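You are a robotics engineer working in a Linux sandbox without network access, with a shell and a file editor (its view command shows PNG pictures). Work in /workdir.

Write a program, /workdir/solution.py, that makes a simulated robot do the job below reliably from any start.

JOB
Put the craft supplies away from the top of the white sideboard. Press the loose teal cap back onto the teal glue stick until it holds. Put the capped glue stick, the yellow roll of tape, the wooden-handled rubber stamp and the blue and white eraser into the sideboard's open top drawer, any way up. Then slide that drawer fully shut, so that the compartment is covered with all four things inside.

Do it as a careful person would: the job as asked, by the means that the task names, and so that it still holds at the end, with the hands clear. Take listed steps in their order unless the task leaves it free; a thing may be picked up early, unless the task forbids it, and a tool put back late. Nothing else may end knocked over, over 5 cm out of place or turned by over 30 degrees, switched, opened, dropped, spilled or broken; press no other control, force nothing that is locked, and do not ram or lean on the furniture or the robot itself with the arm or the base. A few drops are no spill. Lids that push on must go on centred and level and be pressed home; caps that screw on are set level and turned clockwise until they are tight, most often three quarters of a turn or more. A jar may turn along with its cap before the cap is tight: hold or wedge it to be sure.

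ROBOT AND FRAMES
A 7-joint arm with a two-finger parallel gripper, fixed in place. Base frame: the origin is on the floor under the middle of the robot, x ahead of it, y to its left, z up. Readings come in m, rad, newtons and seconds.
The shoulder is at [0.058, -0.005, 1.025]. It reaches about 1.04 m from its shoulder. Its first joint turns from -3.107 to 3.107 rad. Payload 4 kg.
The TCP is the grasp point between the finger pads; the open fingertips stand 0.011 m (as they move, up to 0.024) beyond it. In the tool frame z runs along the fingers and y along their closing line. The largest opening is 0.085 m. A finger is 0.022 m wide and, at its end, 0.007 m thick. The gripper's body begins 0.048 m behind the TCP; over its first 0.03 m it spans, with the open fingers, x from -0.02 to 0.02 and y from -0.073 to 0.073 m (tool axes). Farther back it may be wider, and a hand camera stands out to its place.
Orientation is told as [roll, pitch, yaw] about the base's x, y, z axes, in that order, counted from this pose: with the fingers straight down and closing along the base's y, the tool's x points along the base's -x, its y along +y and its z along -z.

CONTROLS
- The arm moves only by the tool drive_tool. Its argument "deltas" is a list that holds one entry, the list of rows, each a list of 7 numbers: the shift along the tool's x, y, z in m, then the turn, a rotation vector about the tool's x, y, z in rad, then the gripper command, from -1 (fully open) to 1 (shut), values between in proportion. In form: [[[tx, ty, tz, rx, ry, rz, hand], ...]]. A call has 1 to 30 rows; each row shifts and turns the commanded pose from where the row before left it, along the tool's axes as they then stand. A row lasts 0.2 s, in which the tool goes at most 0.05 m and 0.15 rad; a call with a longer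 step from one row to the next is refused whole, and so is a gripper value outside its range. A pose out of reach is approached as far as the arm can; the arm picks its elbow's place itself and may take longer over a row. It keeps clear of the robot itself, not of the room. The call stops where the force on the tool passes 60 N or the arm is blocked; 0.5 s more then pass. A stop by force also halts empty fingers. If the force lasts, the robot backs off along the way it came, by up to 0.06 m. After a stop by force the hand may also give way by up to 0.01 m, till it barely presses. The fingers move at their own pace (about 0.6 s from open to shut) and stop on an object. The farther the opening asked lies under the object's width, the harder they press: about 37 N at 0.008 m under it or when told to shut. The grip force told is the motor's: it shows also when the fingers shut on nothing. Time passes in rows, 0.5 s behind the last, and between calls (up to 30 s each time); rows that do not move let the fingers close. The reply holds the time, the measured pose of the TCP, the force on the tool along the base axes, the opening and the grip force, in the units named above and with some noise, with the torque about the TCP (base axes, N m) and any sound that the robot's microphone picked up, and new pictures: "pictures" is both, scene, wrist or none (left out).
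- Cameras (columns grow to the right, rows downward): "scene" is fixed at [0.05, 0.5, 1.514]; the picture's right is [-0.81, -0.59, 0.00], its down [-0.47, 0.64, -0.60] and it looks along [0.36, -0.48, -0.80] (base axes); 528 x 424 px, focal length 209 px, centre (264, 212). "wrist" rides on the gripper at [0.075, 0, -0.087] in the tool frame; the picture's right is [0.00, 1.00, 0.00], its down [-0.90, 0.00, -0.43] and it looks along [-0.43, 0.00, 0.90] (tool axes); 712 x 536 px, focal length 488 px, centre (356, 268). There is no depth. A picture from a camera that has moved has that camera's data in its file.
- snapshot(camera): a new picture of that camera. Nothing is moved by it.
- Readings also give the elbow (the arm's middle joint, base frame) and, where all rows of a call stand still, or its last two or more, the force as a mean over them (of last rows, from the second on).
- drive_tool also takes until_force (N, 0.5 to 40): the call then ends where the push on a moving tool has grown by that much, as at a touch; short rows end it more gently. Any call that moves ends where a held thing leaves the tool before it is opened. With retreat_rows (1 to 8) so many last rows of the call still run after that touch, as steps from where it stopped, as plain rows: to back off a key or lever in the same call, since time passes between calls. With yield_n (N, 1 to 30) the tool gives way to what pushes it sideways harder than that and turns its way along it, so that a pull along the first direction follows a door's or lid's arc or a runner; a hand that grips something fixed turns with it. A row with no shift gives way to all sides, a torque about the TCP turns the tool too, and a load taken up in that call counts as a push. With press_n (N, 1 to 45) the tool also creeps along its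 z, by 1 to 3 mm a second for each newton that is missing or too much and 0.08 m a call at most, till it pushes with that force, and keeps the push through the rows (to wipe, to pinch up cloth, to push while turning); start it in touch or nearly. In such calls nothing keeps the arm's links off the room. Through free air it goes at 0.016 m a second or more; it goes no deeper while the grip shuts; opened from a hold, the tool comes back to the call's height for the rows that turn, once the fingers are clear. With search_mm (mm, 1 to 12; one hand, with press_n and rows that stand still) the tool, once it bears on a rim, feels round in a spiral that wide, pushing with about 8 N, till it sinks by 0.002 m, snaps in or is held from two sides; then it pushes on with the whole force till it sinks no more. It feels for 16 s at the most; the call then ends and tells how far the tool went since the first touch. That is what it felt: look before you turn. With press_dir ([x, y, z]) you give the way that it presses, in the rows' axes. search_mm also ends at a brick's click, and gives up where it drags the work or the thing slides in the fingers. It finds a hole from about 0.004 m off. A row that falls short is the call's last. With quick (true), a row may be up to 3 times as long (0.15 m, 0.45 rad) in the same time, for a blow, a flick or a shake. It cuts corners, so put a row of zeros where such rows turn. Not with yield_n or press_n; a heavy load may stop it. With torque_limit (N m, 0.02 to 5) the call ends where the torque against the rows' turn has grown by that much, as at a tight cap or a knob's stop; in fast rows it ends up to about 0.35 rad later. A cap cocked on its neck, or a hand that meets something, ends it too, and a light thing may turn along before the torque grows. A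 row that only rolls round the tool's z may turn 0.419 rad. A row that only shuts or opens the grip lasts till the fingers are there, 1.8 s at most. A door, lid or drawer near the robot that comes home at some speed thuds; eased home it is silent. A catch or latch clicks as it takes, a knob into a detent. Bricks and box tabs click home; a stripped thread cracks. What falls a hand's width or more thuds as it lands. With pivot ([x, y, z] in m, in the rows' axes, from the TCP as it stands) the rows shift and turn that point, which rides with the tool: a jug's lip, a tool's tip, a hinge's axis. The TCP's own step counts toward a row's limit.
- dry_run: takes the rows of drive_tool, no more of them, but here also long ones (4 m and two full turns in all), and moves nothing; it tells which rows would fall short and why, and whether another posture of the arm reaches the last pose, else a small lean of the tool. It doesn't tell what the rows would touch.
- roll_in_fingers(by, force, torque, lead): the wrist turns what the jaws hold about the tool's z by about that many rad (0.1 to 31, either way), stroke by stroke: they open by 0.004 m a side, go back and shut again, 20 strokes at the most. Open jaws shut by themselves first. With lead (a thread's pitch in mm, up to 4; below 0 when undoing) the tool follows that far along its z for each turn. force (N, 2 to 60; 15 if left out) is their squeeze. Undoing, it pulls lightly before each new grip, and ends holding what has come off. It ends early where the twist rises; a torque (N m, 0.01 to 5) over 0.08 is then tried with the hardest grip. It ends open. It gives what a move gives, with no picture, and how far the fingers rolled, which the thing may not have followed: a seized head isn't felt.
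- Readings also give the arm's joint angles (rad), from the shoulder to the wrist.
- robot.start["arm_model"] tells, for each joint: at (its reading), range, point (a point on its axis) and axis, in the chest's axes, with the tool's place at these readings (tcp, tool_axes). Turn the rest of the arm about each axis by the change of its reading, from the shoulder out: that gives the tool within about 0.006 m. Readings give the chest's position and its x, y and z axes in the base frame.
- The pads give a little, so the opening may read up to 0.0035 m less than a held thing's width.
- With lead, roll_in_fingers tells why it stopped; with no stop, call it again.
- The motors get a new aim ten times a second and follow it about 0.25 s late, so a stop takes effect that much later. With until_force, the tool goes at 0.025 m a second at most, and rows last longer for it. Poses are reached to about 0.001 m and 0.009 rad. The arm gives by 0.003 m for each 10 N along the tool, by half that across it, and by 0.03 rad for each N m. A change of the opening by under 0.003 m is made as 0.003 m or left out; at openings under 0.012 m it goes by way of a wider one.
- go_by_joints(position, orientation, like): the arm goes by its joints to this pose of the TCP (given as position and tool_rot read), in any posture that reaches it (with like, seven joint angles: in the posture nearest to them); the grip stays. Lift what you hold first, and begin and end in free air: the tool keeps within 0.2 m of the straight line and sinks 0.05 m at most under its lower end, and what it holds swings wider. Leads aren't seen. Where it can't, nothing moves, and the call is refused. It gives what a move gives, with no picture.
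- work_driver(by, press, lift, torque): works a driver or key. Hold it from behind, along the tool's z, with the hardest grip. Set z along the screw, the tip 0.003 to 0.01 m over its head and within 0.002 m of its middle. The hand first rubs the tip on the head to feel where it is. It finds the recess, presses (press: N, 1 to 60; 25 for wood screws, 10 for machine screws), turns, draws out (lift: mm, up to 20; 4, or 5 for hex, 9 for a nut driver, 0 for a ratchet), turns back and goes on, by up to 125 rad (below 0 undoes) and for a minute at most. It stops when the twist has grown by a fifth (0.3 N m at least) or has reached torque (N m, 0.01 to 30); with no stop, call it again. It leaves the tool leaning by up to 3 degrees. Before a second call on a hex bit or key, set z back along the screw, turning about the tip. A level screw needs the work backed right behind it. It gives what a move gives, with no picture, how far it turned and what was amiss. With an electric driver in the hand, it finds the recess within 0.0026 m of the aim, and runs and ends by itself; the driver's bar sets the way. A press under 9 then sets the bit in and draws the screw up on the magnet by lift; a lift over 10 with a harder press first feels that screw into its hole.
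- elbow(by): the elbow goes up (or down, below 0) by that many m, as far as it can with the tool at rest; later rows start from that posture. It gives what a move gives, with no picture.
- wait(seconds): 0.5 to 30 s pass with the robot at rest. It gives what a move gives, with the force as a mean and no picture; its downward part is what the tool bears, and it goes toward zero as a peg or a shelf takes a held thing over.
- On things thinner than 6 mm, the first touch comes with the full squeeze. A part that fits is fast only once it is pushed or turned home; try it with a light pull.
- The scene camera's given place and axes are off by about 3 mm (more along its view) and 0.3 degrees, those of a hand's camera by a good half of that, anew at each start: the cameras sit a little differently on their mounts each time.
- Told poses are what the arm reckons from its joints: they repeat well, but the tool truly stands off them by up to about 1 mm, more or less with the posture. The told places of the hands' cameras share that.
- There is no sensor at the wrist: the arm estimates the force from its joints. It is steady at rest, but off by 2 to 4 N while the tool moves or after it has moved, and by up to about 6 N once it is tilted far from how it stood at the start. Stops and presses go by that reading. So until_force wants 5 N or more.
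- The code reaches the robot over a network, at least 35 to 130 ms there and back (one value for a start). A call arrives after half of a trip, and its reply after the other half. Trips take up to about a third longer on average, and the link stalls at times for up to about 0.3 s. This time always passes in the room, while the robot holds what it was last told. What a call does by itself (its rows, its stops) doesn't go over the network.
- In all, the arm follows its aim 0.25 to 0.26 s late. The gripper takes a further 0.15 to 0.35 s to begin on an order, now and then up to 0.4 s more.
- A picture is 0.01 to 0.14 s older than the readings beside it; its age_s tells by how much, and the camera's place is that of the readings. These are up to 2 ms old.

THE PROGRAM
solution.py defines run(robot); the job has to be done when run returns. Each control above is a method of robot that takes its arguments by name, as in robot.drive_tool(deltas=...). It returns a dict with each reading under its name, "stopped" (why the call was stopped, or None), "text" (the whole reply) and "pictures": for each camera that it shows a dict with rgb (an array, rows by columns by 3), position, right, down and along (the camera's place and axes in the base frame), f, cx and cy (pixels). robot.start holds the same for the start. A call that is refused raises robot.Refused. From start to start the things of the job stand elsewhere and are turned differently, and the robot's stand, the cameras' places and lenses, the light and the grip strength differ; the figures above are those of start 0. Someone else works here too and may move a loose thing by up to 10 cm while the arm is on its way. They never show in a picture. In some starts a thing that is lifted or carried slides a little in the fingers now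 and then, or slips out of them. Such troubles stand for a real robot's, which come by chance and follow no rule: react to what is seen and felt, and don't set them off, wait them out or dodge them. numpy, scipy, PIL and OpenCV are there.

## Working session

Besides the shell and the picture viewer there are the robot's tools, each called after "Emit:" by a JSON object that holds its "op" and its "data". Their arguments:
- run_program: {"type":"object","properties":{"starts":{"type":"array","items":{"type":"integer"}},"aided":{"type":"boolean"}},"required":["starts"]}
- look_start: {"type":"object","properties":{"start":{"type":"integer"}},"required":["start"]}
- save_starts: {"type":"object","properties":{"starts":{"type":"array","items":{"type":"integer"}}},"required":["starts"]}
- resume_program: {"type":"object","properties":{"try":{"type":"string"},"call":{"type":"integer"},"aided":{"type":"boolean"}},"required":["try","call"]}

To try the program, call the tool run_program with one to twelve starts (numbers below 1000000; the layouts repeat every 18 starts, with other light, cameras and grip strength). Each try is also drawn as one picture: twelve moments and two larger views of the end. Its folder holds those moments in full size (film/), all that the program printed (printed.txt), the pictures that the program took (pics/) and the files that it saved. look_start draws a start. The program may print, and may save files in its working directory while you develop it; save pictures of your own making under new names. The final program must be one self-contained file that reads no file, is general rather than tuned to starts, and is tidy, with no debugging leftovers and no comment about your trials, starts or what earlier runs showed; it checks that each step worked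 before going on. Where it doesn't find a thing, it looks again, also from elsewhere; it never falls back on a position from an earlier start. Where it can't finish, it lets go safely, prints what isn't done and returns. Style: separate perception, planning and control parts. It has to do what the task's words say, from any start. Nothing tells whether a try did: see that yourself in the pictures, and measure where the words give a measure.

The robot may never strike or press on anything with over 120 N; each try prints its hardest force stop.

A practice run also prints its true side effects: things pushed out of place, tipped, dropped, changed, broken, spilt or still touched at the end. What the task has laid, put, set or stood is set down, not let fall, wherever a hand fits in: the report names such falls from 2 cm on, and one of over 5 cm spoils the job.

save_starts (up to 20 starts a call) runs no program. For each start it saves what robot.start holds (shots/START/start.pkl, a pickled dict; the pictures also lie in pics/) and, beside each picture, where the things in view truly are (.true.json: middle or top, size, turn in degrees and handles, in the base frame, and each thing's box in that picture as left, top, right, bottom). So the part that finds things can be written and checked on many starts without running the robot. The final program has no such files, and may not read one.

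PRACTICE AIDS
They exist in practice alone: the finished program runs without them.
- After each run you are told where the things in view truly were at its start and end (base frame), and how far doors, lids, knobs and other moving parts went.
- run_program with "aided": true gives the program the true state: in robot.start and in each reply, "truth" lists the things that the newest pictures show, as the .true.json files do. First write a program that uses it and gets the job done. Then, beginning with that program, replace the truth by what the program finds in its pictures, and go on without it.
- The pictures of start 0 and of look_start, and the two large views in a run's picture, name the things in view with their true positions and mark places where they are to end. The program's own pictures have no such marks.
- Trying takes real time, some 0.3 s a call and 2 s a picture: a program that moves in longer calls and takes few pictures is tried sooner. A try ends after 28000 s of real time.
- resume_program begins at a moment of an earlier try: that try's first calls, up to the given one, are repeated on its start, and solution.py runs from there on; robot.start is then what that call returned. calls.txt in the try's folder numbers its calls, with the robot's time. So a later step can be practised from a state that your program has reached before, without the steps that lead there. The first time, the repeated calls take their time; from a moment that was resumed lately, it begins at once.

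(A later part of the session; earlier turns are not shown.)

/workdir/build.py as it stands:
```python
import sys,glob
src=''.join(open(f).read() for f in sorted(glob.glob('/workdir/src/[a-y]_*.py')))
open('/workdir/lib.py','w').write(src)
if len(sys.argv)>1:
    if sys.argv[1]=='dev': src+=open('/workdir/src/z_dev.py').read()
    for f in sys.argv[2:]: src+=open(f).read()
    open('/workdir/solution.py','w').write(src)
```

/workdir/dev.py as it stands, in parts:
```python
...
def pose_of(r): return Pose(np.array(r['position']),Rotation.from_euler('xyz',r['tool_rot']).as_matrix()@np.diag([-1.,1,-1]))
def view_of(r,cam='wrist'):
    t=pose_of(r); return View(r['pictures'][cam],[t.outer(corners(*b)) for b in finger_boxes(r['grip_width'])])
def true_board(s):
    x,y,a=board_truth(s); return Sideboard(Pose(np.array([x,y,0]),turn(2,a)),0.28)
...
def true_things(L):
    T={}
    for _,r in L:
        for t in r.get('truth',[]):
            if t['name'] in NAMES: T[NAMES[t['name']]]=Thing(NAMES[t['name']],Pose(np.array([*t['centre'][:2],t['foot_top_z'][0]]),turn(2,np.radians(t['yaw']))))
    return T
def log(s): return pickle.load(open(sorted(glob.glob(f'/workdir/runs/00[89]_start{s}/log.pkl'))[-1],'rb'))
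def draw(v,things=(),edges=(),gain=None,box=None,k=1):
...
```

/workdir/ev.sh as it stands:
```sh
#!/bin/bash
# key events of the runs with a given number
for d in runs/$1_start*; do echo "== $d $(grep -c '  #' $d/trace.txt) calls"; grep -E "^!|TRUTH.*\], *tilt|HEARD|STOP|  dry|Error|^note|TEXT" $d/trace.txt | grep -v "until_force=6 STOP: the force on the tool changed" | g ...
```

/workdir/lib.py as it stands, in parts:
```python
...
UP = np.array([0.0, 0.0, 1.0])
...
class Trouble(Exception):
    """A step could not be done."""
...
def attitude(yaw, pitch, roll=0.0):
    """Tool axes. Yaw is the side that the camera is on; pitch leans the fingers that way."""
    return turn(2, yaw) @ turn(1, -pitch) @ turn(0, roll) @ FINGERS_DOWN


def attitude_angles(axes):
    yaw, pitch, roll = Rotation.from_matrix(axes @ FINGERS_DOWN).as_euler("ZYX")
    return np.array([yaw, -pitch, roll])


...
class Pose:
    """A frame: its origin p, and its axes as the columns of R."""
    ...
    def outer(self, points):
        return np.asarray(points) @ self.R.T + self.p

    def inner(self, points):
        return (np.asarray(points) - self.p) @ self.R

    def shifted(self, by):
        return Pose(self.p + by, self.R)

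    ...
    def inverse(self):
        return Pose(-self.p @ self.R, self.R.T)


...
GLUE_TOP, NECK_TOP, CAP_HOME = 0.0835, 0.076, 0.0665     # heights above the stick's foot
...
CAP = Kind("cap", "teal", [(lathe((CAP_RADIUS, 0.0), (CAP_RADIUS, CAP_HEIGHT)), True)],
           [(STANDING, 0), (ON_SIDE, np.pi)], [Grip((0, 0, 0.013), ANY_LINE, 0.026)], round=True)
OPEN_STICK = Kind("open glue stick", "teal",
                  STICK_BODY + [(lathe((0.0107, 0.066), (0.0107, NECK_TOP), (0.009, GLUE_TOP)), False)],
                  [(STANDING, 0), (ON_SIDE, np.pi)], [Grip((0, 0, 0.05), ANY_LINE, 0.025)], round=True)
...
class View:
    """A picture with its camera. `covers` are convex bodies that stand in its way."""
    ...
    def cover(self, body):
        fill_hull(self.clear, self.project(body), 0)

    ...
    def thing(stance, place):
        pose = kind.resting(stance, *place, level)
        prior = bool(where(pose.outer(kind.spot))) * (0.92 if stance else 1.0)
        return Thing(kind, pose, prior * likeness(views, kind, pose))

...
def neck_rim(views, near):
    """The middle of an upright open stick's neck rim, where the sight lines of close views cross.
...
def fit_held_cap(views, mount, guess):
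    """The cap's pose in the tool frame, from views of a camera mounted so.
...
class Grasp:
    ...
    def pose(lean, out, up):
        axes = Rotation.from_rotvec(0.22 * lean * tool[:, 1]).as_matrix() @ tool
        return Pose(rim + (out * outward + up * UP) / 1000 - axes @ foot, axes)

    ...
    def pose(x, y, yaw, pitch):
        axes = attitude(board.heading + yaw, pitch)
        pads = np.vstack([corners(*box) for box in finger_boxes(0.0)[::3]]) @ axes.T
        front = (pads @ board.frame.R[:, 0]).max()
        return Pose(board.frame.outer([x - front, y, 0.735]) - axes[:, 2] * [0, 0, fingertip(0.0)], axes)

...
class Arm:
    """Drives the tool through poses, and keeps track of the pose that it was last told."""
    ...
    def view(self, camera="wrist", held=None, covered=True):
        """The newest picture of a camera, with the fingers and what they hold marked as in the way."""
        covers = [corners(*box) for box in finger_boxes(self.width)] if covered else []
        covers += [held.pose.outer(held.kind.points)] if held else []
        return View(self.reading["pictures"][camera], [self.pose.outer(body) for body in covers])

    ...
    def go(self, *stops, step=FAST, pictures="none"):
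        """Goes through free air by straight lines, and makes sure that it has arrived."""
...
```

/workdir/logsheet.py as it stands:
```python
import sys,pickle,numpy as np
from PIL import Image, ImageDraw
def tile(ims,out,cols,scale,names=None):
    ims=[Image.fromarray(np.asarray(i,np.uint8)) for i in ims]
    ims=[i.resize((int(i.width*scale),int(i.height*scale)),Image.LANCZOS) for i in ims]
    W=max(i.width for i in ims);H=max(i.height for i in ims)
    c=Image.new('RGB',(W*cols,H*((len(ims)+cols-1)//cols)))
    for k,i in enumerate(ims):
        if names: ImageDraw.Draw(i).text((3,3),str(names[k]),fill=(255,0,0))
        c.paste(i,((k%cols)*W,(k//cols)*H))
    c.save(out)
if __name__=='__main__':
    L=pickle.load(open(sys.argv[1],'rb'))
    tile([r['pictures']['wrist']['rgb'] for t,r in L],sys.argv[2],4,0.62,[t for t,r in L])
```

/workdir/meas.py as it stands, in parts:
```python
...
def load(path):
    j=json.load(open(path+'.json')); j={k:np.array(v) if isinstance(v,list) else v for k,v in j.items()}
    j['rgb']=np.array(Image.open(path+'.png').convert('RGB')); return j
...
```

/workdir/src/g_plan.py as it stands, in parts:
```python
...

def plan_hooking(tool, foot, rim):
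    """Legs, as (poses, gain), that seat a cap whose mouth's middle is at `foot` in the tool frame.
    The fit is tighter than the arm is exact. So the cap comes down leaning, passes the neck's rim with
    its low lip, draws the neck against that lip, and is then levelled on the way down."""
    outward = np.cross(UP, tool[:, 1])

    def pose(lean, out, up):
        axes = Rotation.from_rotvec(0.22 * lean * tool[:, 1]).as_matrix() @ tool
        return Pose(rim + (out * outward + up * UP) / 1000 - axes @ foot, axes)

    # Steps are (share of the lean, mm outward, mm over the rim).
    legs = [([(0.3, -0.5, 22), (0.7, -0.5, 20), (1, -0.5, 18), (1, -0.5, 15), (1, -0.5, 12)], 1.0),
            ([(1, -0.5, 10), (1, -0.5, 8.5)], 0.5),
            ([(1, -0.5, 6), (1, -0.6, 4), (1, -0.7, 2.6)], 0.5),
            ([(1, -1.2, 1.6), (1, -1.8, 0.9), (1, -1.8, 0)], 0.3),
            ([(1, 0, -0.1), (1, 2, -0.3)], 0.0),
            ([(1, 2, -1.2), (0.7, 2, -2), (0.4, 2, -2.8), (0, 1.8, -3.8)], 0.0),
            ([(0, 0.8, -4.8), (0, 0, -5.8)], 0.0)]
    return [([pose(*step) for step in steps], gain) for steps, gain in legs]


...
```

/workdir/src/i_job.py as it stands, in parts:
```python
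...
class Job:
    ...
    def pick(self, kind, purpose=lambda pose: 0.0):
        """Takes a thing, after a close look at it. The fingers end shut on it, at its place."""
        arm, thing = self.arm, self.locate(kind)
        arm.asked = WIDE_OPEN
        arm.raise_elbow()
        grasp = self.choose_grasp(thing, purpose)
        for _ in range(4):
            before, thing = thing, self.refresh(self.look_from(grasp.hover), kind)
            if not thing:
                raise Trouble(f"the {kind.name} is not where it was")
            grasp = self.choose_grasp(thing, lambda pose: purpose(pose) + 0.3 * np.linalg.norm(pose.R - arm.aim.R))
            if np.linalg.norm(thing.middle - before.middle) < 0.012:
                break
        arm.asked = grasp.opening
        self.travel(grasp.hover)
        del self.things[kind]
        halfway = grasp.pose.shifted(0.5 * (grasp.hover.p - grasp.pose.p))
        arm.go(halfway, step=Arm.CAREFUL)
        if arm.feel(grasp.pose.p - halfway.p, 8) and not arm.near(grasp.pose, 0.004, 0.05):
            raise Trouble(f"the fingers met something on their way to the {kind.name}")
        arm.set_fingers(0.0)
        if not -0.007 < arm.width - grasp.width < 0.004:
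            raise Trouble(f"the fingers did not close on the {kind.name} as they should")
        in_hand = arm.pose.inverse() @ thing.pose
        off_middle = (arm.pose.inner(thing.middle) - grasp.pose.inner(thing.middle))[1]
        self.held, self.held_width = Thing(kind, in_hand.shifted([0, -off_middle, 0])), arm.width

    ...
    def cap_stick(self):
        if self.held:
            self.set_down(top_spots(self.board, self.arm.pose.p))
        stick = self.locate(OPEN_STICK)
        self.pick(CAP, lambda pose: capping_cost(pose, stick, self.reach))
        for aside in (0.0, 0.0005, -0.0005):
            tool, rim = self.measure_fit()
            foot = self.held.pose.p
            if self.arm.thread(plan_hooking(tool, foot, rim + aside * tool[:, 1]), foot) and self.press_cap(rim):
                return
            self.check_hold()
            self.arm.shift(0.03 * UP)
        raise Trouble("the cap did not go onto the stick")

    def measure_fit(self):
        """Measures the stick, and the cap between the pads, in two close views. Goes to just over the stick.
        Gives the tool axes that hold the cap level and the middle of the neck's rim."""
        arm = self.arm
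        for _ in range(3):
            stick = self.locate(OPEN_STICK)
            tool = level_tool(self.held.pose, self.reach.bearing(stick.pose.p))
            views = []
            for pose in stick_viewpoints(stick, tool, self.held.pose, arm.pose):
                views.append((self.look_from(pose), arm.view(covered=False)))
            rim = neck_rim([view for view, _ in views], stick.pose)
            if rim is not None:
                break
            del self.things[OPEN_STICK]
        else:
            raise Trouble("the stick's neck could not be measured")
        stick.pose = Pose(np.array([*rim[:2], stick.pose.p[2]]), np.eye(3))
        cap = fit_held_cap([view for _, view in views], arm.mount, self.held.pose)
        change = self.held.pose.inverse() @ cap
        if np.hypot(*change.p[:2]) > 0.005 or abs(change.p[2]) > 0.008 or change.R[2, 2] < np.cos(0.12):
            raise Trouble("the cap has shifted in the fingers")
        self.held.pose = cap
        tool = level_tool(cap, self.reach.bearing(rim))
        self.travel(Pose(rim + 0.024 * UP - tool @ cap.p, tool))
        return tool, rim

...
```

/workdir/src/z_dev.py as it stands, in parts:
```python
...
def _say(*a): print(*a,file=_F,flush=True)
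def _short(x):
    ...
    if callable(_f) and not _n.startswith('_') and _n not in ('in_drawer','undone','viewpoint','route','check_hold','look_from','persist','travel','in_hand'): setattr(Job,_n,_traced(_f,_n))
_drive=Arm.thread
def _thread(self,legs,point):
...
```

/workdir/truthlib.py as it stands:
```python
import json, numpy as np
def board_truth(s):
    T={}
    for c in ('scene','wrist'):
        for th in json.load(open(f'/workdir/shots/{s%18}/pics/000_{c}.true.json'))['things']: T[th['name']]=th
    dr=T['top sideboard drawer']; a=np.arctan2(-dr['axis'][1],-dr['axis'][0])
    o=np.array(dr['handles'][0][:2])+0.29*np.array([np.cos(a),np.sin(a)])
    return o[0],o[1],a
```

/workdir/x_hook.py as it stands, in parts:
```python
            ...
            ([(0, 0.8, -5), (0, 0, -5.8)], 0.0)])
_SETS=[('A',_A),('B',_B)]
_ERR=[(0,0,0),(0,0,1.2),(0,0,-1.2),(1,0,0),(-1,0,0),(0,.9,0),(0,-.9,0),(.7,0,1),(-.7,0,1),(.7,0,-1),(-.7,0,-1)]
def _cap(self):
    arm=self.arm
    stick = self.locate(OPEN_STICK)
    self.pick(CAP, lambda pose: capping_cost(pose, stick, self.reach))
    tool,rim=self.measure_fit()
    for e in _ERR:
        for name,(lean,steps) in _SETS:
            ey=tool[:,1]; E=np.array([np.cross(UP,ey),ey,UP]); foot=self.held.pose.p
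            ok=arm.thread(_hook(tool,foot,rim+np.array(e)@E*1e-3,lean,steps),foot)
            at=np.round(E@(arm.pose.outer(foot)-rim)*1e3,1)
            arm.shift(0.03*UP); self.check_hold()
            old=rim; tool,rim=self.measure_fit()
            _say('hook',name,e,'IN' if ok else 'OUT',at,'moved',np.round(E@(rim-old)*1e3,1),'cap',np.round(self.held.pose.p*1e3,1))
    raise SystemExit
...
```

```bash
cd /workdir; python - <<'E'
from dev import *
for run in ('018_start15','018_start10'):
    L=pickle.load(open(f'runs/{run}/log.pkl','rb'))
    print(run, np.round(view_of(L[6][1]).camera.p,3))
    for i in range(6,len(L),4):
        r=L[i][1]; t=[t for t in r['truth'] if t['name']=='glue stick cap']
        if t: print(i,np.round(pose_of(r).inner(t[0]['centre'])*1e3,1),t[0]['tilt'],np.round(attitude_angles(pose_of(r).R),2),r['grasp_force'],end=' | ')
    print()
E
grep -E "^  #|^hook" runs/018_start15/trace.txt | sed -n 10,48p | sed -E 's/ q\[[^]]*\]//' | cut -c1-120
```

```text
018_start15 [ 0.23  -0.704  1.037]
6 [ 0.5 -0.  18.7] 0 [-1.27  0.36  0.01] 31.9 | 10 [ 0.1  0.4 17.9] 4 [-1.26  0.36  0.  ] 32.5 | 14 [-0.3  0.7 17.7] 1 [-1.26  0.31  0.  ] 31.7 | 18 [-0.2  0.3 15.8] 1 [-1.27  0.27  0.  ] 31.8 | 22 [-0.3  0.3 13.5] 2 [-1.27  0.26  0.01] 32.0 | 26 [-0.7  0.8 14. ] 1 [-1.26  0.25  0.01] 32.2 | 30 [-0.1  0.4 14.1] 1 [-1.26  0.25  0.  ] 31.7 | 34 [ 0.2  0.6 13.7] 1 [-1.26  0.25  0.01] 32.1 | 38 [-0.3  0.  13.3] 1 [-1.26  0.25  0.01] 31.6 | 42 [-0.5  0.5 14.1] 1 [-1.27  0.26  0.  ] 31.6 | 46 [ 0.1  0.6 13.6] 1 [-1.26  0.25  0.  ] 31.8 | 50 [-0.6  0.1 13.8] 1 [-1.27  0.26  0.  ] 32.0 | 
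018_start10 [0.119 0.822 1.042]
6 [-6.5 -0.5 16.4] 1 [ 1.56  0.56 -0.  ] 22.6 | 10 [-6.5 -0.5 15.8] 1 [ 1.57  0.57 -0.01] 23.1 | 14 [-7.1  0.1 16.1] 2 [ 1.57  0.58 -0.01] 23.0 | 18 [-5.9  0.1 16.1] 1 [ 1.56  0.58 -0.01] 23.2 | 22 [-6.9  0.3 15.9] 1 [ 1.56  0.57 -0.01] 22.7 | 26 [-6.6 -0.4 17. ] 1 [ 1.56  0.57 -0.01] 22.6 | 30 [-6.3 -0.1 16.2] 1 [ 1.56  0.58 -0.01] 22.6 | 34 [-6.1 -0.2 16.4] 3 [ 1.56  0.6  -0.01] 23.1 | 38 [-6.8 -0.1 16.9] 1 [ 1.56  0.58 -0.01] 22.4 | 42 [-6.4 -0.2 16.7] 4 [ 1.56  0.63 -0.01] 22.9 | 46 [-6.6 -0.3 16.4] 2 [ 1.56  0.59 -0.01] 22.9 | 50 [-6.4 -0.1 16.8] 3 [ 1.56  0.6  -0.01] 22.6 | 
  #12 5 t33.1 p[0.18, -0.6728, 0.8299] w0.0251 F[-0.05, 0.11, -0.43]   g31.5 
  #13 9 t35.6 p[0.2197, -0.6664, 0.9284] w0.0251 F[-0.51, -0.18, 0.18]   g31.9 PIC6
  #14 9 t38.1 p[0.3055, -0.639, 0.9287] w0.0251 F[-0.25, 0.68, 0.24]   g32.1 PIC7
  #15 7 t41.4 p[0.2692, -0.6755, 0.9302] w0.0251 F[-0.82, 1.21, 0.12]   g31.7 
  #16 7 t43.5 p[0.267, -0.6696, 0.9164] w0.0251 F[0.36, 1.5, 0.34]   g32.2 
  #17 4 t45.0 p[0.2674, -0.6685, 0.911] w0.0251 F[0.43, 0.83, 0.81]   g32.3 
  #18 5 t46.6 p[0.2678, -0.668, 0.9054] w0.0251 F[0.82, 0.99, 0.06]   g31.5 
  #19 5 t48.2 p[0.2665, -0.6678, 0.9031] w0.0251 F[0.93, 0.74, 0.09]   g32.3 
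  #20 4 t49.7 p[0.2683, -0.6707, 0.9032] w0.0251 F[0.87, 1.13, 0.04]   g32.3 
  #21 6 t51.5 p[0.2696, -0.6761, 0.9008] w0.0251 F[0.24, 1.04, 0.57]   g32.3 
  #22 4 t52.9 p[0.2697, -0.6747, 0.8996] w0.0251 F[0.17, 0.91, 0.22]   g32.1 
  #23 4 t54.4 p[0.269, -0.6751, 0.929] w0.0251 F[-0.4, -0.2, -0.2]   g32.1 
  #24 7 t56.4 p[0.2187, -0.666, 0.9258] w0.0251 F[-0.4, 1.33, 0.39]   g31.9 PIC8
  #25 9 t58.9 p[0.3044, -0.6383, 0.926] w0.0251 F[-0.31, 0.84, -0.15]   g31.4 PIC9
  #26 7 t62.5 p[0.2687, -0.6758, 0.9312] w0.0251 F[-0.29, 0.24, 0.38]   g31.8 
hook A (0, 0, 0) IN [ 0.3 -0.5 -5.5] moved [0.  0.4 0.8] cap [-4.5 -0.9 28.5]
  #27 7 t64.6 p[0.2664, -0.6692, 0.9166] w0.0251 F[-0.07, 0.6, 0.48]   g31.6 
  #28 4 t66.0 p[0.2669, -0.6681, 0.912] w0.0251 F[0.34, 0.77, 0.58]   g32.0 
  #29 5 t67.6 p[0.267, -0.6675, 0.908] w0.0251 F[0.36, 0.53, 0.22]   g31.6 
  #30 5 t69.3 p[0.2666, -0.6668, 0.9027] w0.0251 F[0.02, 0.55, 1.54]   g31.6 
  #31 4 t70.7 p[0.2675, -0.6703, 0.9027] w0.0251 F[0.01, 1.25, 0.31]   g31.4 
  #32 6 t72.6 p[0.2694, -0.6769, 0.9017] w0.0251 F[0.55, 0.95, 0.65]   g31.5 
  #33 4 t74.0 p[0.2692, -0.6753, 0.9007] w0.0251 F[0.47, 0.59, 0.17]   g32.0 
  #34 4 t75.4 p[0.2689, -0.6745, 0.9304] w0.0251 F[-0.2, 0.8, -0.3]   g31.8 
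  #35 7 t77.5 p[0.3043, -0.6387, 0.9267] w0.0251 F[-0.37, 0.26, -0.93]   g32.5 PIC10
  #36 9 t80.0 p[0.2186, -0.6652, 0.9254] w0.0251 F[-0.23, 0.09, 0.18]   g31.6 PIC11
  #37 7 t83.4 p[0.269, -0.6766, 0.9283] w0.0251 F[-0.73, 0.61, -0.18]   g31.5 
hook B (0, 0, 0) IN [ 0.5 -0.2 -5.5] moved [-0.1 -0.  -0.9] cap [-3.8 -0.9 27. ]
  #38 7 t85.4 p[0.2675, -0.6717, 0.9165] w0.0251 F[-0.19, 1.01, -0.49]   g31.7 
  #39 4 t86.9 p[0.2673, -0.6702, 0.9116] w0.0251 F[0.31, 0.67, -0.33]   g32.0 
  #40 5 t88.5 p[0.2673, -0.6703, 0.9059] w0.0251 F[0.91, 0.59, -0.59]   g32.1 
  #41 5 t90.1 p[0.2669, -0.6686, 0.9032] w0.0251 F[1.1, 0.46, -0.68]   g31.7 
  #42 4 t91.6 p[0.2681, -0.6719, 0.9032] w0.0251 F[0.59, 0.48, -0.4]   g31.5 
  #43 6 t93.4 p[0.2695, -0.6779, 0.901] w0.0251 F[-0.02, -0.09, 0.42]   g31.9 
  #44 4 t94.8 p[0.2695, -0.6763, 0.9] w0.0251 F[-0.61, -0.85, 0.86]   g31.5 
  #45 4 t96.3 p[0.2687, -0.6758, 0.9294] w0.0251 F[-0.2, 0.2, 0.4]   g31.8 
  #46 7 t98.3 p[0.219, -0.6672, 0.9247] w0.0251 F[-0.41, 0.59, -0.84]   g31.7 PIC12
  #47 9 t100.8 p[0.3047, -0.64, 0.9248] w0.0251 F[-0.3, 0.93, -0.61]   g31.6 PIC13
  #48 7 t104.2 p[0.2696, -0.6765, 0.929] w0.0251 F[-0.43, 0.8, -0.78]   g32.2 
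```

```bash
cd /workdir; cat > t13.py <<'E'
from dev import *
import re,ast
for run in sorted(glob.glob('runs/01[2-8]_start*')):
    L=pickle.load(open(f'{run}/log.pkl','rb')); tr=open(f'{run}/trace.txt').read().split('\n')
    # the closing call on the cap
    k=next((i for i,l in enumerate(tr) if re.search(r' w0\.02[3-7]',l)),None)
    if k is None: continue
    n=int(re.search(r'#(\d+)',tr[k]).group(1)); p=np.array(ast.literal_eval(re.search(r'p(\[[^]]*\])',tr[k]).group(1)))
    g=[l for l in tr[:k] if l.startswith('=choose_grasp')]
    if not g: continue
    ang=ast.literal_eval(re.findall(r'\[[^]]*\]',g[-1])[1]); R=attitude(*ang)
    pics=[r for c,r in L[1:] if c>n][:2]
    if len(pics)<2: continue
    T=true_things([x for x in L if x[0]=='start' or x[0]<n]); 
    tool=Pose(p,R); guess=tool.inverse()@Pose(T[CAP].pose.p*[1,1,0]+[0,0,.8],np.eye(3)); guess.p[1]=0
    mount=pose_of(L[0][1]).inverse()@view_of(L[0][1]).camera
    V=[View(r['pictures']['wrist']) for r in pics]
    cap=fit_held_cap(V,mount,guess)
    V2=[view_of(r) for r in pics]
    for v,r in zip(V2,pics): v.cover((pose_of(r)@cap).outer(CAP.points))
    rim=neck_rim(V2,Pose(T[OPEN_STICK].pose.p*[1,1,0]+[0,0,.8],np.eye(3)))
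    z=(tool@cap).p[2]-.8
    print(run[5:],'pitch',ang[1],'cap z',round(z*1e3,1),'rim z',None if rim is None else round((rim[2]-.876)*1e3,1),'diff',None if rim is None else round((z-rim[2]+.876)*1e3,1),'swing',np.round(np.arcsin((tool@cap).R[:2,2]@R[:2,0]),2))
E
python t13.py
```

```text
017_start10 pitch 0.55 cap z -1.9 rim z -0.1 diff -1.8 swing 0.0
017_start15 pitch 0.35 cap z 2.2 rim z 2.7 diff -0.5 swing 0.01
017_start2 pitch 0.35 cap z -0.7 rim z -0.3 diff -0.4 swing 0.02
017_start6 pitch 0.35 cap z 0.6 rim z 0.3 diff 0.4 swing -0.0
018_start10 pitch 0.55 cap z -1.7 rim z -0.3 diff -1.4 swing -0.0
018_start15 pitch 0.35 cap z 1.9 rim z 1.2 diff 0.7 swing 0.01
```

```bash
cd /workdir; python - <<'E'
p='src/f_rims.py'; s=open(p).read()
s+='''

def settle_depth(cap, taken, mount, rim_error, trust):
    """Pictures tell a held cap's distance less well than the height at which it was taken off the top,
    unless it has slid since. `rim_error` is how much too high the same pictures put the stick."""
    up, sight = cap.R[:, 2], cap.p - mount.p
    higher = up @ (taken.p - cap.p) + rim_error
    return cap.shifted(trust * higher * sight / (up @ sight)) if abs(higher) < 0.0028 else cap
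'''
open(p,'w').write(s)
p='src/i_job.py'; s=open(p).read()
s=s.replace('''        for aside in (0.0, 0.0005, -0.0005):
            tool, rim = self.measure_fit()
''','''        taken = self.held.pose
        for aside, trust in ((0.0, 1.0), (0.0005, 0.5), (-0.0005, 0.0)):
            tool, rim = self.measure_fit(taken, trust)
''')
s=s.replace("def measure_fit(self):","def measure_fit(self, taken, trust):")
s=s.replace('''        self.held.pose = cap
        tool = level_tool''','''        self.held.pose = cap = settle_depth(cap, taken, arm.mount, rim[2] - stick.foot - NECK_TOP, trust)
        tool = level_tool''')
open(p,'w').write(s)
s=open('x_hook.py').read()
s=s.replace("_SETS=[('A',_A),('B',_B)]","""_C=(0.25,[([(1, -0.6, 6), (1, -0.8, 4.3), (1, -1.6, 3.8)], 0.5),
            ([(1, -1.9, 2.8), (1, -1.8, 1), (1, -1.3, -0.5)], 0.3),
            ([(1, 0.2, -0.7), (1, 2, -0.9)], 0.0),
            ([(1, 2, -1.8), (0.7, 2, -2.5), (0.4, 2, -3.2), (0, 1.8, -4.2)], 0.0),
            ([(0, 0.8, -5), (0, 0, -5.8)], 0.0)])
_SETS=[('C',_C),('B',_B)]""").replace("tool,rim=self.measure_fit()\n    for e","taken=self.held.pose; tool,rim=self.measure_fit(taken,1.0)\n    for e").replace("self.measure_fit()","self.measure_fit(taken,1.0)")
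s=s.replace("(0,0,1.2),(0,0,-1.2),","")
open('x_hook.py','w').write(s)
E
python build.py dev x_hook.py
```

```text
(no output)
```

Emit:
{"op": "run_program", "data": {"starts": [10,7], "aided": true}}

```text
start 10: the program ran to its end; ended at 373 s after 192 calls; force stops 0; side effects: glue stick/cap is still touched; picture: runs/019_start10/film.png
truly, at the start (base frame, m): glue stick middle [0.071, 0.83, 0.842], turned -101.0 degrees; washi tape roll middle [0.067, 0.664, 0.807], turned 62.0 degrees; rubber stamp middle [0.284, 0.756, 0.839], turned 107.0 degrees; eraser middle [0.243, 0.679, 0.806], turned -40.0 degrees; top sideboard drawer middle [0.13, 0.518, 0.628], slid to 0.28 (shut 0.0, open 0.348)
truly, at the end (base frame, m): glue stick middle [0.072, 0.845, 0.842], turned -100.0 degrees; washi tape roll middle [0.067, 0.664, 0.807], turned 62.0 degrees; rubber stamp middle [0.284, 0.756, 0.839], turned 107.0 degrees; eraser middle [0.243, 0.679, 0.806], turned -40.0 degrees; top sideboard drawer middle [0.13, 0.518, 0.628], slid to 0.28 (shut 0.0, open 0.348); glue stick cap middle [0.073, 0.846, 0.911], turned 89.0 degrees; measuring jug middle [0.009, 0.968, 0.872], turned 30.0 degrees; tall glass middle [0.211, 0.986, 0.875], turned 90.0 degrees; kitchen scale middle [-0.201, 0.798, 0.809], turned 0.0 degrees; water mister middle [-0.201, 1.008, 0.912], turned 0.0 degrees
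truly, parts that move: top sideboard drawer slides from 0 (shut) to 348 (open) mm: 280 at the start, 280 to 280 on the way, 280 at the end; kitchen scale tare button slides from 0 (shut) to 2 (open) mm: -0 at the start, -0 to -0 on the way, -0 at the end; Advent journal cover turns from 0 (shut) to 175 (open) degrees: -0 at the start, -0 to -0 on the way, -0 at the end; middle sideboard drawer slides from 0 (shut) to 348 (open) mm: 0 at the start, 0 to 0 on the way, 0 at the end

start 7: the program ran to its end; ended at 404 s after 213 calls; force stops 0; side effects: glue stick/cap is still touched; picture: runs/019_start7/film.png
truly, at the start (base frame, m): glue stick middle [0.443, 0.526, 0.842], turned 44.0 degrees; washi tape roll middle [0.53, 0.638, 0.807], turned 44.0 degrees; top sideboard drawer inside top [0.431, 0.389, 0.576], turned -45.0 degrees; rubber stamp middle [0.841, 0.319, 0.839], turned 99.0 degrees; eraser middle [0.563, 0.373, 0.806], turned 60.0 degrees; top sideboard drawer middle [0.388, 0.345, 0.628], slid to 0.28 (shut 0.0, open 0.348)
truly, at the end (base frame, m): glue stick middle [0.445, 0.529, 0.842], turned 45.0 degrees; washi tape roll middle [0.53, 0.638, 0.807], turned 44.0 degrees; rubber stamp middle [0.841, 0.319, 0.839], turned 99.0 degrees; eraser middle [0.563, 0.373, 0.806], turned 60.0 degrees; top sideboard drawer middle [0.388, 0.345, 0.628], slid to 0.28 (shut 0.0, open 0.348); glue stick cap middle [0.445, 0.528, 0.917], turned 54.0 degrees; kitchen scale tare button middle [0.414, 0.676, 0.819], slid to -0.0 (shut 0.0, open 0.002); kitchen scale middle [0.436, 0.776, 0.809], turned -45.0 degrees; measuring jug middle [0.705, 0.748, 0.872], turned -15.0 degrees; water mister middle [0.584, 0.925,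 0.912], turned -45.0 degrees; thread spool middle [0.332, 0.281, 0.597], turned -57.0 degrees; highlighter middle [0.236, 0.368, 0.584], turned -48.0 degrees; tall glass middle [0.861, 0.617, 0.875], turned 45.0 degrees
truly, parts that move: top sideboard drawer slides from 0 (shut) to 348 (open) mm: 280 at the start, 280 to 280 on the way, 280 at the end; kitchen scale tare button slides from 0 (shut) to 2 (open) mm: -0 at the start, -0 to -0 on the way, -0 at the end; Advent journal cover turns from 0 (shut) to 175 (open) degrees: -0 at the start, -0 to -0 on the way, -0 at the end; middle sideboard drawer slides from 0 (shut) to 348 (open) mm: 0 at the start, 0 to 0 on the way, 0 at the end
```

```bash
cd /workdir; for s in 10 7; do grep ^hook runs/019_start$s/trace.txt | sort -s -k2,2; done; grep -hE "HEARD|^!" runs/019_start*/trace.txt | cut -c1-200
```

```text
hook B (0, 0, 0) IN [-0.1  0.5 -6. ] moved [ 0.1  0.2 -0. ] cap [-8.7  1.2 27.8]
hook B (1, 0, 0) OUT [ 0.4 -0.2  3.2] moved [1.2 0.2 0.5] cap [-8.6  1.2 27.1]
hook B (-1, 0, 0) IN [-0.7  0.1 -5.4] moved [ 0.3 -0.  -0.4] cap [-8.8  1.2 27.5]
hook B (0, 0.9, 0) OUT [-1.   0.5  3.4] moved [ 0.3 -0.  -0.4] cap [-9.1  1.2 27.9]
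hook B (0, -0.9, 0) IN [ 0.7 -0.4 -5.7] moved [ 1.1  0.1 -0.4] cap [-8.8  1.2 27.7]
hook B (0.7, 0, 1) OUT [-0.4  0.6  3.6] moved [ 0.2  0.2 -0.9] cap [-8.9  1.2 28. ]
hook B (-0.7, 0, 1) IN [-0.5 -0.  -4.7] moved [ 0.1 -0.1  0.6] cap [-8.3  1.2 27.2]
hook B (0.7, 0, -1) OUT [0.4 0.3 3.6] moved [2.1 0.3 0.2] cap [-8.7  1.2 27.3]
hook B (-0.7, 0, -1) IN [-0.5  0.1 -6.8] moved [3.9 0.3 0. ] cap [-8.4  1.2 27.4]
hook C (0, 0, 0) IN [ 0.4 -0.1 -5.3] moved [ 0.1 -0.2  0.2] cap [-8.7  1.2 27.8]
hook C (1, 0, 0) IN [ 1.3  0.  -5.4] moved [0.4 0.  0.1] cap [-8.8  1.2 27.5]
hook C (-1, 0, 0) IN [-1.4  0.4 -5.2] moved [-0.2  0.  -0.1] cap [-8.5  1.2 27.2]
hook C (0, 0.9, 0) IN [ 0.6  0.2 -4.9] moved [-0.   0.1 -0. ] cap [-9.   1.2 27.4]
hook C (0, -0.9, 0) OUT [-1.1 -1.1  3.5] moved [-0.  -0.2  0.7] cap [-8.6  1.2 27.4]
hook C (0.7, 0, 1) OUT [-0.2  0.1  3.7] moved [ 0.5 -0.1  0.6] cap [-8.4  1.2 27.2]
hook C (-0.7, 0, 1) IN [-0.3  0.5 -4.5] moved [-0.5 -0.3  0.4] cap [-8.7  1.2 27.6]
hook C (0.7, 0, -1) OUT [0.5 0.2 3.5] moved [ 1.5  0.2 -0.5] cap [-8.6  1.2 27.6]
hook C (-0.7, 0, -1) IN [-0.5  0.1 -6.8] moved [4.4 0.4 0. ] cap [-8.7  1.2 27.3]
hook B (0, 0, 0) IN [-0.  -0.3 -5.5] moved [ 0.2 -0.  -0.5] cap [-2.7 -3.5 27.6]
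hook B (1, 0, 0) IN [ 0.8  0.5 -6. ] moved [-0.   0.1 -0.1] cap [-2.8 -3.5 27.8]
hook B (-1, 0, 0) IN [-0.4  0.7 -5.5] moved [0.4 0.2 0.3] cap [-2.4 -3.5 27.1]
hook B (0, 0.9, 0) IN [ 0.1  1.3 -6. ] moved [-0.   0.1 -0.1] cap [-2.7 -3.6 27.8]
hook B (0, -0.9, 0) IN [ 0.2 -0.7 -5.7] moved [ 0.1 -0.1 -0. ] cap [-3.  -3.6 27.6]
hook B (0.7, 0, 1) OUT [ 1.1  0.2 -2.9] moved [1.1 0.1 0. ] cap [-3.2 -3.6 28. ]
hook B (-0.7, 0, 1) IN [-0.9 -0.1 -4.4] moved [ 0.  -0.2 -0.3] cap [-2.8 -3.6 27.5]
hook B (0.7, 0, -1) IN [ 1.1  0.1 -6.3] moved [-0.   0.1 -0. ] cap [-3.  -3.6 27.7]
hook B (-0.7, 0, -1) IN [-0.5 -0.1 -6.7] moved [-0.1 -0.2 -0.3] cap [-3.9 -3.5 27.9]
hook C (0, 0, 0) IN [ 0.1 -0.  -5. ] moved [-0.1  0.1  0.5] cap [-2.4 -3.5 27.2]
hook C (1, 0, 0) IN [ 1.3  0.  -5.5] moved [-0.2 -0.1 -0.1] cap [-2.8 -3.5 27.7]
hook C (-1, 0, 0) IN [-1.  -0.4 -5.3] moved [ 0.3 -0.   0.5] cap [-2.5 -3.5 27.4]
hook C (0, 0.9, 0) IN [-0.1  0.7 -5.4] moved [-0.1 -0.2 -0.7] cap [-2.8 -3.5 27.8]
hook C (0, -0.9, 0) IN [-0.4 -0.6 -5.7] moved [ 0.6 -0.1  0.1] cap [-3.  -3.6 27.6]
hook C (0.7, 0, 1) OUT [ 1.6  0.5 -2.6] moved [ 1.5  0.1 -0.4] cap [-3.2 -3.6 28. ]
hook C (-0.7, 0, 1) OUT [-0.2 -0.2 -2.7] moved [0.3 0.  0.8] cap [-2.7 -3.6 27.2]
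hook C (0.7, 0, -1) IN [ 1.2 -0.2 -6.5] moved [ 0.1  0.  -0.3] cap [-3.  -3.6 27.7]
hook C (-0.7, 0, -1) IN [-0.4  0.3 -6.7] moved [-0.   0.1 -0.1] cap [-3.  -3.6 27.8]
```

```bash
cd /workdir; python - <<'E'
p='src/g_plan.py'; s=open(p).read()
a=s.index("    legs = [([(0.3, -0.5, 22)"); b=s.index("    return [([pose(*step) for step in steps], gain)")
s=s[:a]+'''    legs = [([(0.3, -0.8, 22), (0.7, -0.8, 20), (1, -0.8, 18), (1, -0.8, 15), (1, -0.8, 12)], 1.0),
            ([(1, -0.8, 10), (1, -0.8, 8.5)], 0.5),
            ([(1, -0.8, 6), (1, -1, 4.4), (1, -1.9, 4)], 0.5),
            ([(1, -2.3, 3), (1, -2.1, 1), (1, -1.4, -0.8)], 0.3),
            ([(1, 0.2, -1), (1, 2, -1.2)], 0.0),
            ([(1, 2, -2), (0.7, 2, -2.6), (0.4, 2, -3.3), (0, 1.8, -4.2)], 0.0),
            ([(0, 0.8, -5), (0, 0, -5.8)], 0.0)]
'''+s[b:]
s=s.replace("0.22 * lean * tool","0.25 * lean * tool")
s=s.replace('''def plan_hooking(tool, foot, rim):
''','''def plan_hooking(tool, foot, rim, allowance):
''').replace('''its low lip, draws the neck against that lip, and is then levelled on the way down."""''','''its low lip, draws the neck against that lip, and is then levelled on the way down.
    The allowance shifts all of it outward, in mm."""''').replace("(out * outward + up * UP) / 1000","((out + allowance) * outward + up * UP) / 1000")
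open(p,'w').write(s)
p='src/i_job.py'; s=open(p).read()
s=s.replace("for aside, trust in ((0.0, 1.0), (0.0005, 0.5), (-0.0005, 0.0)):","for allowance, trust in ((0.0, 1.0), (-0.7, 0.5), (0.7, 0.0)):")
s=s.replace("plan_hooking(tool, foot, rim + aside * tool[:, 1])","plan_hooking(tool, foot, rim, allowance)")
s=s.replace('''        arm.go(halfway, step=Arm.CAREFUL)
''','''        arm.go(halfway, step=Arm.CAREFUL, pictures="wrist")
        overlap, share = match(arm.view(), kind, thing.pose)
        if share > 0.3 and overlap < 0.25:
            raise Trouble(f"the {kind.name} has been moved")
''')
open(p,'w').write(s)
p='src/z_dev.py'; s=open(p).read()
s=s.replace("_drive=Arm.thread","""_match=match
def match(view,kind,pose):
    r=_match(view,kind,pose)
    if _sys._getframe(1).f_code.co_name=='pick': _say('=match',_short(r))
    return r
_drive=Arm.thread""")
open(p,'w').write(s)
E
python build.py dev
```

```text
(no output)
```

Emit:
{"op": "run_program", "data": {"starts": [11,12,13,14], "aided": true}}

```text
start 11: the program ran to its end; ended at 240 s after 92 calls; force stops 0; side effects: none; picture: runs/020_start11/film.png
truly, at the start (base frame, m): glue stick middle [0.822, 0.006, 0.842], turned -35.0 degrees; washi tape roll middle [0.737, -0.074, 0.807], turned 36.0 degrees; top sideboard drawer inside top [0.58, -0.18, 0.576], turned -90.0 degrees; rubber stamp middle [0.67, -0.364, 0.839], turned 8.0 degrees; eraser middle [0.721, -0.211, 0.806], turned -64.0 degrees; top sideboard drawer middle [0.518, -0.18, 0.628], slid to 0.28 (shut 0.0, open 0.348); kitchen scale tare button middle [0.712, 0.101, 0.819], slid to -0.0 (shut 0.0, open 0.002)
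truly, at the end (base frame, m): top sideboard drawer middle [0.798, -0.18, 0.628], slid to -0.0 (shut 0.0, open 0.348); sponge middle [0.728, -0.56, 0.816]; art brush middle [0.972, -0.241, 0.924], turned 94.0 degrees; tall glass middle [0.986, -0.256, 0.875], turned 0.0 degrees; art brush middle [1.0, -0.239, 0.926], turned 50.0 degrees; art brush middle [1.006, -0.25, 0.926], turned 18.0 degrees
truly, parts that move: top sideboard drawer slides from 0 (shut) to 348 (open) mm: 280 at the start, -0 to 280 on the way, -0 at the end; kitchen scale tare button slides from 0 (shut) to 2 (open) mm: -0 at the start, -0 to -0 on the way, -0 at the end; Advent journal cover turns from 0 (shut) to 175 (open) degrees: -0 at the start, -0 to -0 on the way, -0 at the end; book press crank turns from 0 (shut) to 2520 (open) degrees: 0.1 at the start, 0.1 to 0.1 on the way, 0.1 at the end; book press platen slides from 0 (shut) to 56 (open) mm: 0 at the start, 0 to 0 on the way, 0 at the end; middle sideboard drawer slides from 0 (shut) to 348 (open) mm: 0 at the start, 0 to 0 on the way, 0 at the end; right sideboard door turns from 0 (shut) to 108 (open) degrees: 0 at the start, 0 to 0 on the way, 0 at the end
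Trying again: the tape slipped out of the fingers.
All done.

start 12: the program ran to its end; ended at 111 s after 16 calls; force stops 0; side effects: none; picture: runs/020_start12/film.png
truly, at the start (base frame, m): glue stick middle [0.26, -0.658, 0.842], turned 30.0 degrees; washi tape roll middle [0.465, -0.471, 0.807], turned -179.0 degrees; rubber stamp middle [0.48, -0.632, 0.839], turned 44.0 degrees; eraser middle [0.211, -0.857, 0.806], turned 123.0 degrees; top sideboard drawer middle [0.239, -0.494, 0.628], slid to 0.28 (shut 0.0, open 0.348)
truly, at the end (base frame, m): glue stick middle [0.26, -0.658, 0.842], turned 30.0 degrees; washi tape roll middle [0.465, -0.471, 0.807], turned -179.0 degrees; rubber stamp middle [0.48, -0.632, 0.839], turned 44.0 degrees; eraser middle [0.211, -0.857, 0.806], turned 123.0 degrees; top sideboard drawer middle [0.239, -0.494, 0.628], slid to 0.28 (shut 0.0, open 0.348); book press crank middle [0.864, -0.353, 1.028], turned to 0.1 degrees (shut 0.0, open 2520.0)
truly, parts that move: top sideboard drawer slides from 0 (shut) to 348 (open) mm: 280 at the start, 280 to 280 on the way, 280 at the end; book press crank turns from 0 (shut) to 2520 (open) degrees: 0.1 at the start, 0.1 to 0.1 on the way, 0.1 at the end; book press platen slides from 0 (shut) to 56 (open) mm: 0 at the start, 0 to 0 on the way, 0 at the end; kitchen scale tare button slides from 0 (shut) to 2 (open) mm: -0 at the start, -0 to -0 on the way, -0 at the end
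Giving up: the sideboard and its open drawer were not found.
Not done: the cap is not on the glue stick; the glue stick is not in the drawer; the tape is not in the drawer; the stamp is not in the drawer; the eraser is not in the drawer; the drawer is not shut.

start 13: the program ran to its end; ended at 209 s after 80 calls; force stops 0; side effects: none; picture: runs/020_start13/film.png
truly, at the start (base frame, m): glue stick middle [0.62, 0.428, 0.842], turned -42.0 degrees; washi tape roll middle [0.76, 0.264, 0.807], turned -24.0 degrees; top sideboard drawer inside top [0.502, 0.318, 0.576], turned -45.0 degrees; rubber stamp middle [0.73, 0.373, 0.839], turned 143.0 degrees; eraser middle [0.839, 0.301, 0.806], turned -31.0 degrees; top sideboard drawer middle [0.458, 0.274, 0.628], slid to 0.28 (shut 0.0, open 0.348)
truly, at the end (base frame, m): top sideboard drawer middle [0.657, 0.472, 0.628], slid to -0.0 (shut 0.0, open 0.348); sponge middle [0.875, 0.154, 0.816]; kitchen scale middle [0.569, 0.56, 0.809], turned -45.0 degrees; measuring jug middle [0.838, 0.531, 0.872], turned -15.0 degrees; tall glass middle [0.993, 0.401, 0.875], turned 45.0 degrees; Advent journal cover middle [1.039, 0.287, 0.819], turned to -0.0 degrees (shut 0.0, open 175.0); Advent journal middle [1.038, 0.289, 0.81], turned -45.0 degrees
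truly, parts that move: top sideboard drawer slides from 0 (shut) to 348 (open) mm: 280 at the start, -0 to 280 on the way, -0 at the end; kitchen scale tare button slides from 0 (shut) to 2 (open) mm: -0 at the start, -0 to -0 on the way, -0 at the end; book press crank turns from 0 (shut) to 2520 (open) degrees: 0.1 at the start, 0.1 to 0.1 on the way, 0.1 at the end; book press platen slides from 0 (shut) to 56 (open) mm: 0 at the start, 0 to 0 on the way, 0 at the end; Advent journal cover turns from 0 (shut) to 175 (open) degrees: -0 at the start, -0 to -0 on the way, -0 at the end; middle sideboard drawer slides from 0 (shut) to 348 (open) mm: 0 at the start, 0 to 0 on the way, 0 at the end; right sideboard door turns from 0 (shut) to 108 (open) degrees: 0 at the start, 0 to 0 on the way, 0 at the end
All done.

start 14: the program ran to its end; ended at 213 s after 81 calls; force stops 0; side effects: none; picture: runs/020_start14/film.png
truly, at the start (base frame, m): glue stick middle [0.695, 0.17, 0.842], turned -30.0 degrees; washi tape roll middle [0.694, 0.237, 0.807], turned 23.0 degrees; top sideboard drawer inside top [0.58, 0.27, 0.576], turned -90.0 degrees; rubber stamp middle [0.83, 0.116, 0.839], turned 83.0 degrees; eraser middle [0.774, -0.009, 0.806], turned 75.0 degrees; top sideboard drawer middle [0.518, 0.27, 0.628], slid to 0.28 (shut 0.0, open 0.348)
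truly, at the end (base frame, m): top sideboard drawer middle [0.798, 0.27, 0.628], slid to -0.0 (shut 0.0, open 0.348); kitchen scale tare button middle [0.712, 0.357, 0.819], slid to -0.0 (shut 0.0, open 0.002); kitchen scale middle [0.798, 0.412, 0.809], turned -90.0 degrees; measuring jug middle [0.968, 0.201, 0.872], turned -60.0 degrees; sponge middle [0.728, -0.11, 0.816]
truly, parts that move: top sideboard drawer slides from 0 (shut) to 348 (open) mm: 280 at the start, -0 to 280 on the way, -0 at the end; kitchen scale tare button slides from 0 (shut) to 2 (open) mm: -0 at the start, -0 to -0 on the way, -0 at the end; book press platen slides from 0 (shut) to 56 (open) mm: 0 at the start, 0 to 0 on the way, 0 at the end; Advent journal cover turns from 0 (shut) to 175 (open) degrees: -0 at the start, -0 to -0 on the way, -0 at the end; middle sideboard drawer slides from 0 (shut) to 348 (open) mm: 0 at the start, 0 to 0 on the way, 0 at the end; left sideboard door turns from 0 (shut) to 108 (open) degrees: 0 at the start, 0 to 0 on the way, 0 at the end
All done.
```

```bash
cd /workdir; ./ev.sh 020; grep -h =match runs/020*/trace.txt | tr '\n' ' '
```

```text
== runs/020_start11 76 calls
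note thread True [0.1 0.1 0. ]
  #23 5 t58.2 p[0.8172,0.0066,0.8945] w0.0252 until_force=18 STOP: force HEARD:snap g25.8 
  #39 26 t91.8 p[0.5286,-0.2257,0.7658] w0.0 STOP: the held thing left the tool; the commanded pose is now the measured  HEARD:thud g16.0 
!set_down Trouble the tape slipped out of the fingers
  #90 11 t235.8 p[0.6264,-0.2792,0.7533] w0.0 until_force=15 STOP: force HEARD:click g15.7 
== runs/020_start12 16 calls
!find_sideboard Missing the sideboard and its open drawer were not found
== runs/020_start13 67 calls
note thread True [0.2 0.7 0. ]
  #23 5 t60.5 p[0.619,0.4269,0.8956] w0.0264 until_force=18 STOP: force HEARD:snap g20.6 
  TEXT out of reach,approached as far as the arm can: row 1
  #78 10 t204.6 p[0.6479,0.2378,0.7526] w0.0 until_force=15 STOP: force HEARD:click g16.8 
== runs/020_start14 68 calls
note thread True [0.4 0.6 0.3]
  #23 5 t61.3 p[0.6922,0.168,0.8966] w0.0252 until_force=18 STOP: force HEARD:snap g36.6 
  #79 11 t209.2 p[0.6263,0.2693,0.752] w0.0 until_force=15 STOP: force HEARD:click g26.9 
=match [0.8909 0.9992] =match [0.7471 0.9992] =match [0.7641 0.9992] =match [0.9358 0.9997] =match [0.8024 0.9994] =match [0.8879 0.9991] =match [0.8266 0.9992] =match [0.9144 0.9997] =match [0.7433 0.9995] =match [0.9005 0.9992] =match [0.7051 0.9992] =match [0.9307 0.9997] =match [0.7874 0.9994] 
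```

```bash
cd /workdir; cut -c1-150 runs/020_start12/trace.txt | head -50; python - <<'E'
from dev import *
L=pickle.load(open('runs/020_start12/log.pkl','rb')); print(true_board(12).numbers)
ims=[draw(View(L[0][1]['pictures']['scene']))]+[draw(view_of(r)) for _,r in L[:5]]
ims[0]=cv2.resize(ims[0],(712,536))
tile(ims,'v/a.png',3,0.75,[str(i) for i in range(6)])
E
```

```text
>run _
>find_sideboard _
  #1 go_by_joints t9.7 p[0.5949, -0.1359, 1.1331] w0.0852 F[0.6, -1.7, 0.8] q[-0.2, 0.2, 0.1, 1.5, -0.1, 0.9, 0.1] position=[0.5946581615335081, -0.13
  #2 1 t10.4 p[0.5949, -0.136, 1.1331] w0.0852 F[0.6, -1.74, 0.75] q[-0.2, 0.2, 0.1, 1.5, -0.1, 0.9, 0.1]   g0.2 PIC1
=fit_sideboard [<board [-1.091, -0.65, -0.851, 0.058]> 0.01344]
=fit_sideboard [<board [-1.047, -0.671, -0.821, 0.048]> 0.01705]
=fit_sideboard [<board [-1.036, -0.672, -0.751, 0.047]> 0.01224]
  #3 go_by_joints t16.1 p[0.6085, -0.0502, 1.1245] w0.0852 F[0.4, -1.6, 0.0] q[-0.1, 0.1, 0.0, 1.7, -0.0, 0.7, 0.0] position=[0.6085382708501041, -0.0
  #4 1 t16.9 p[0.6086, -0.0507, 1.1243] w0.0852 F[0.38, -1.63, 0.01] q[-0.1, 0.1, 0.0, 1.7, -0.0, 0.7, 0.0]   g0.1 PIC2
=fit_sideboard [<board [-1.084, -0.653, -0.814, 0.056]> 0.01554]
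=fit_sideboard [<board [-1.068, -0.662, -0.807, 0.049]> 0.01393]
=fit_sideboard [<board [-1.081, -0.655, -0.812, 0.049]> 0.01543]
  #5 go_by_joints t25.4 p[0.4174, 0.2683, 1.1244] w0.0852 F[0.4, -3.7, -0.1] q[0.6, -0.1, -0.1, 1.9, -0.0, 0.7, 0.1] position=[0.4178864049595304, 0.2
  #6 1 t26.2 p[0.418, 0.2679, 1.1244] w0.0852 F[0.49, -3.79, 0.0] q[0.6, -0.1, -0.1, 1.9, -0.0, 0.7, 0.1]   g0.0 PIC3
=fit_sideboard [<board [-1.024, -0.665, -0.823, 0.028]> 0.01685]
=fit_sideboard [<board [-1.019, -0.678, -0.778, 0.037]> 0.01418]
=fit_sideboard [<board [-1.02, -0.675, -0.807, 0.036]> 0.01718]
  #7 go_by_joints t40.1 p[0.4005, -0.3003, 1.1241] w0.0852 F[2.3, -0.4, -1.2] q[-0.9, -0.1, -0.1, 1.9, -0.1, 0.7, 0.1] position=[0.4006913612196887, -
  #8 1 t40.9 p[0.4008, -0.3, 1.1241] w0.0852 F[2.32, -0.43, -1.23] q[-0.9, -0.1, -0.1, 1.9, -0.0, 0.7, 0.1]   g0.0 PIC4
=fit_sideboard [<board [-1.137, -0.447, -0.71, 0.048]> 0.1245]
=fit_sideboard [<board [-1.017, -0.664, -0.562, 0.004]> 0.03046]
=fit_sideboard [<board [-1.043, -0.654, -0.594, 0.005]> 0.01351]
  #9 go_by_joints t52.3 p[0.6089, -0.0518, 1.1328] w0.0852 F[0.8, -2.4, 1.9] q[-0.1, 0.2, 0.0, 1.5, -0.0, 0.9, 0.0] position=[0.6084361675666689, -0.0
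  #10 1 t53.1 p[0.6086, -0.0514, 1.1331] w0.0852 F[0.61, -2.1, 1.93] q[-0.1, 0.2, 0.0, 1.5, -0.0, 0.9, 0.0]   g0.0 PIC5
=fit_sideboard [<board [-1.048, -0.654, -0.593, 0.005]> 0.02319]
=fit_sideboard [<board [-1.032, -0.657, -0.558, 0.003]> 0.03781]
=fit_sideboard [<board [-0.973, -0.688, -0.496, 0.006]> 0.0494]
  #11 go_by_joints t67.3 p[0.1738, 0.4295, 1.1333] w0.0852 F[1.4, -1.4, 1.3] q[1.0, -0.1, -0.3, 1.8, -0.0, 0.9, 0.0] position=[0.17398622718638693, 0.
  #12 1 t68.1 p[0.1744, 0.4298, 1.1333] w0.0852 F[1.49, -1.36, 1.25] q[1.0, -0.1, -0.3, 1.8, -0.0, 0.9, 0.1]   g0.1 PIC6
=fit_sideboard [<board [-1.055, -0.645, -0.838, 0.027]> 0.01959]
=fit_sideboard [<board [-1.07, -0.634, -0.825, 0.023]> 0.01634]
=fit_sideboard [<board [-1.042, -0.65, -0.826, 0.022]> 0.01626]
  #13 go_by_joints t88.2 p[0.1153, -0.4524, 1.1243] w0.0852 F[0.5, -0.5, 0.1] q[-1.7, -0.1, -0.2, 1.9, -0.1, 0.7, 0.1] position=[0.11524808344015913, 
  #14 1 t89.0 p[0.1157, -0.4522, 1.1242] w0.0852 F[0.6, -0.55, 0.05] q[-1.7, -0.1, -0.2, 1.9, -0.1, 0.7, 0.1]   g0.1 PIC7
=fit_sideboard [<board [-1.071, -0.629, -0.597, 0.0]> 0.02087]
=fit_sideboard [<board [-1.124, -0.449, -0.681, 0.043]> 0.1301]
=fit_sideboard [<board [-1.0, -0.668, -0.482, 0.0]> 0.2214]
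  #15 go_by_joints t110.5 p[0.6085, -0.0525, 1.1334] w0.0852 F[0.4, -0.9, -0.4] q[-0.1, 0.2, 0.0, 1.5, -0.0, 0.9, 0.0] position=[0.6083484497564292, -
  #16 1 t111.3 p[0.6084, -0.0528, 1.1336] w0.0852 F[0.48, -0.89, -0.5] q[-0.1, 0.2, 0.0, 1.5, -0.0, 0.9, 0.0]   g0.0 PIC8
=fit_sideboard [<board [-1.068, -0.635, -0.809, 0.026]> 0.01212]
=fit_sideboard [<board [-1.069, -0.629, -0.51, 0.002]> 0.3356]
=fit_sideboard [<board [-0.986, -0.671, -0.473, 0.0]> 0.2156]
!find_sideboard Missing the sideboard and its open drawer were not found
[-0.7854 -0.6365  0.1796  0.28  ]
```

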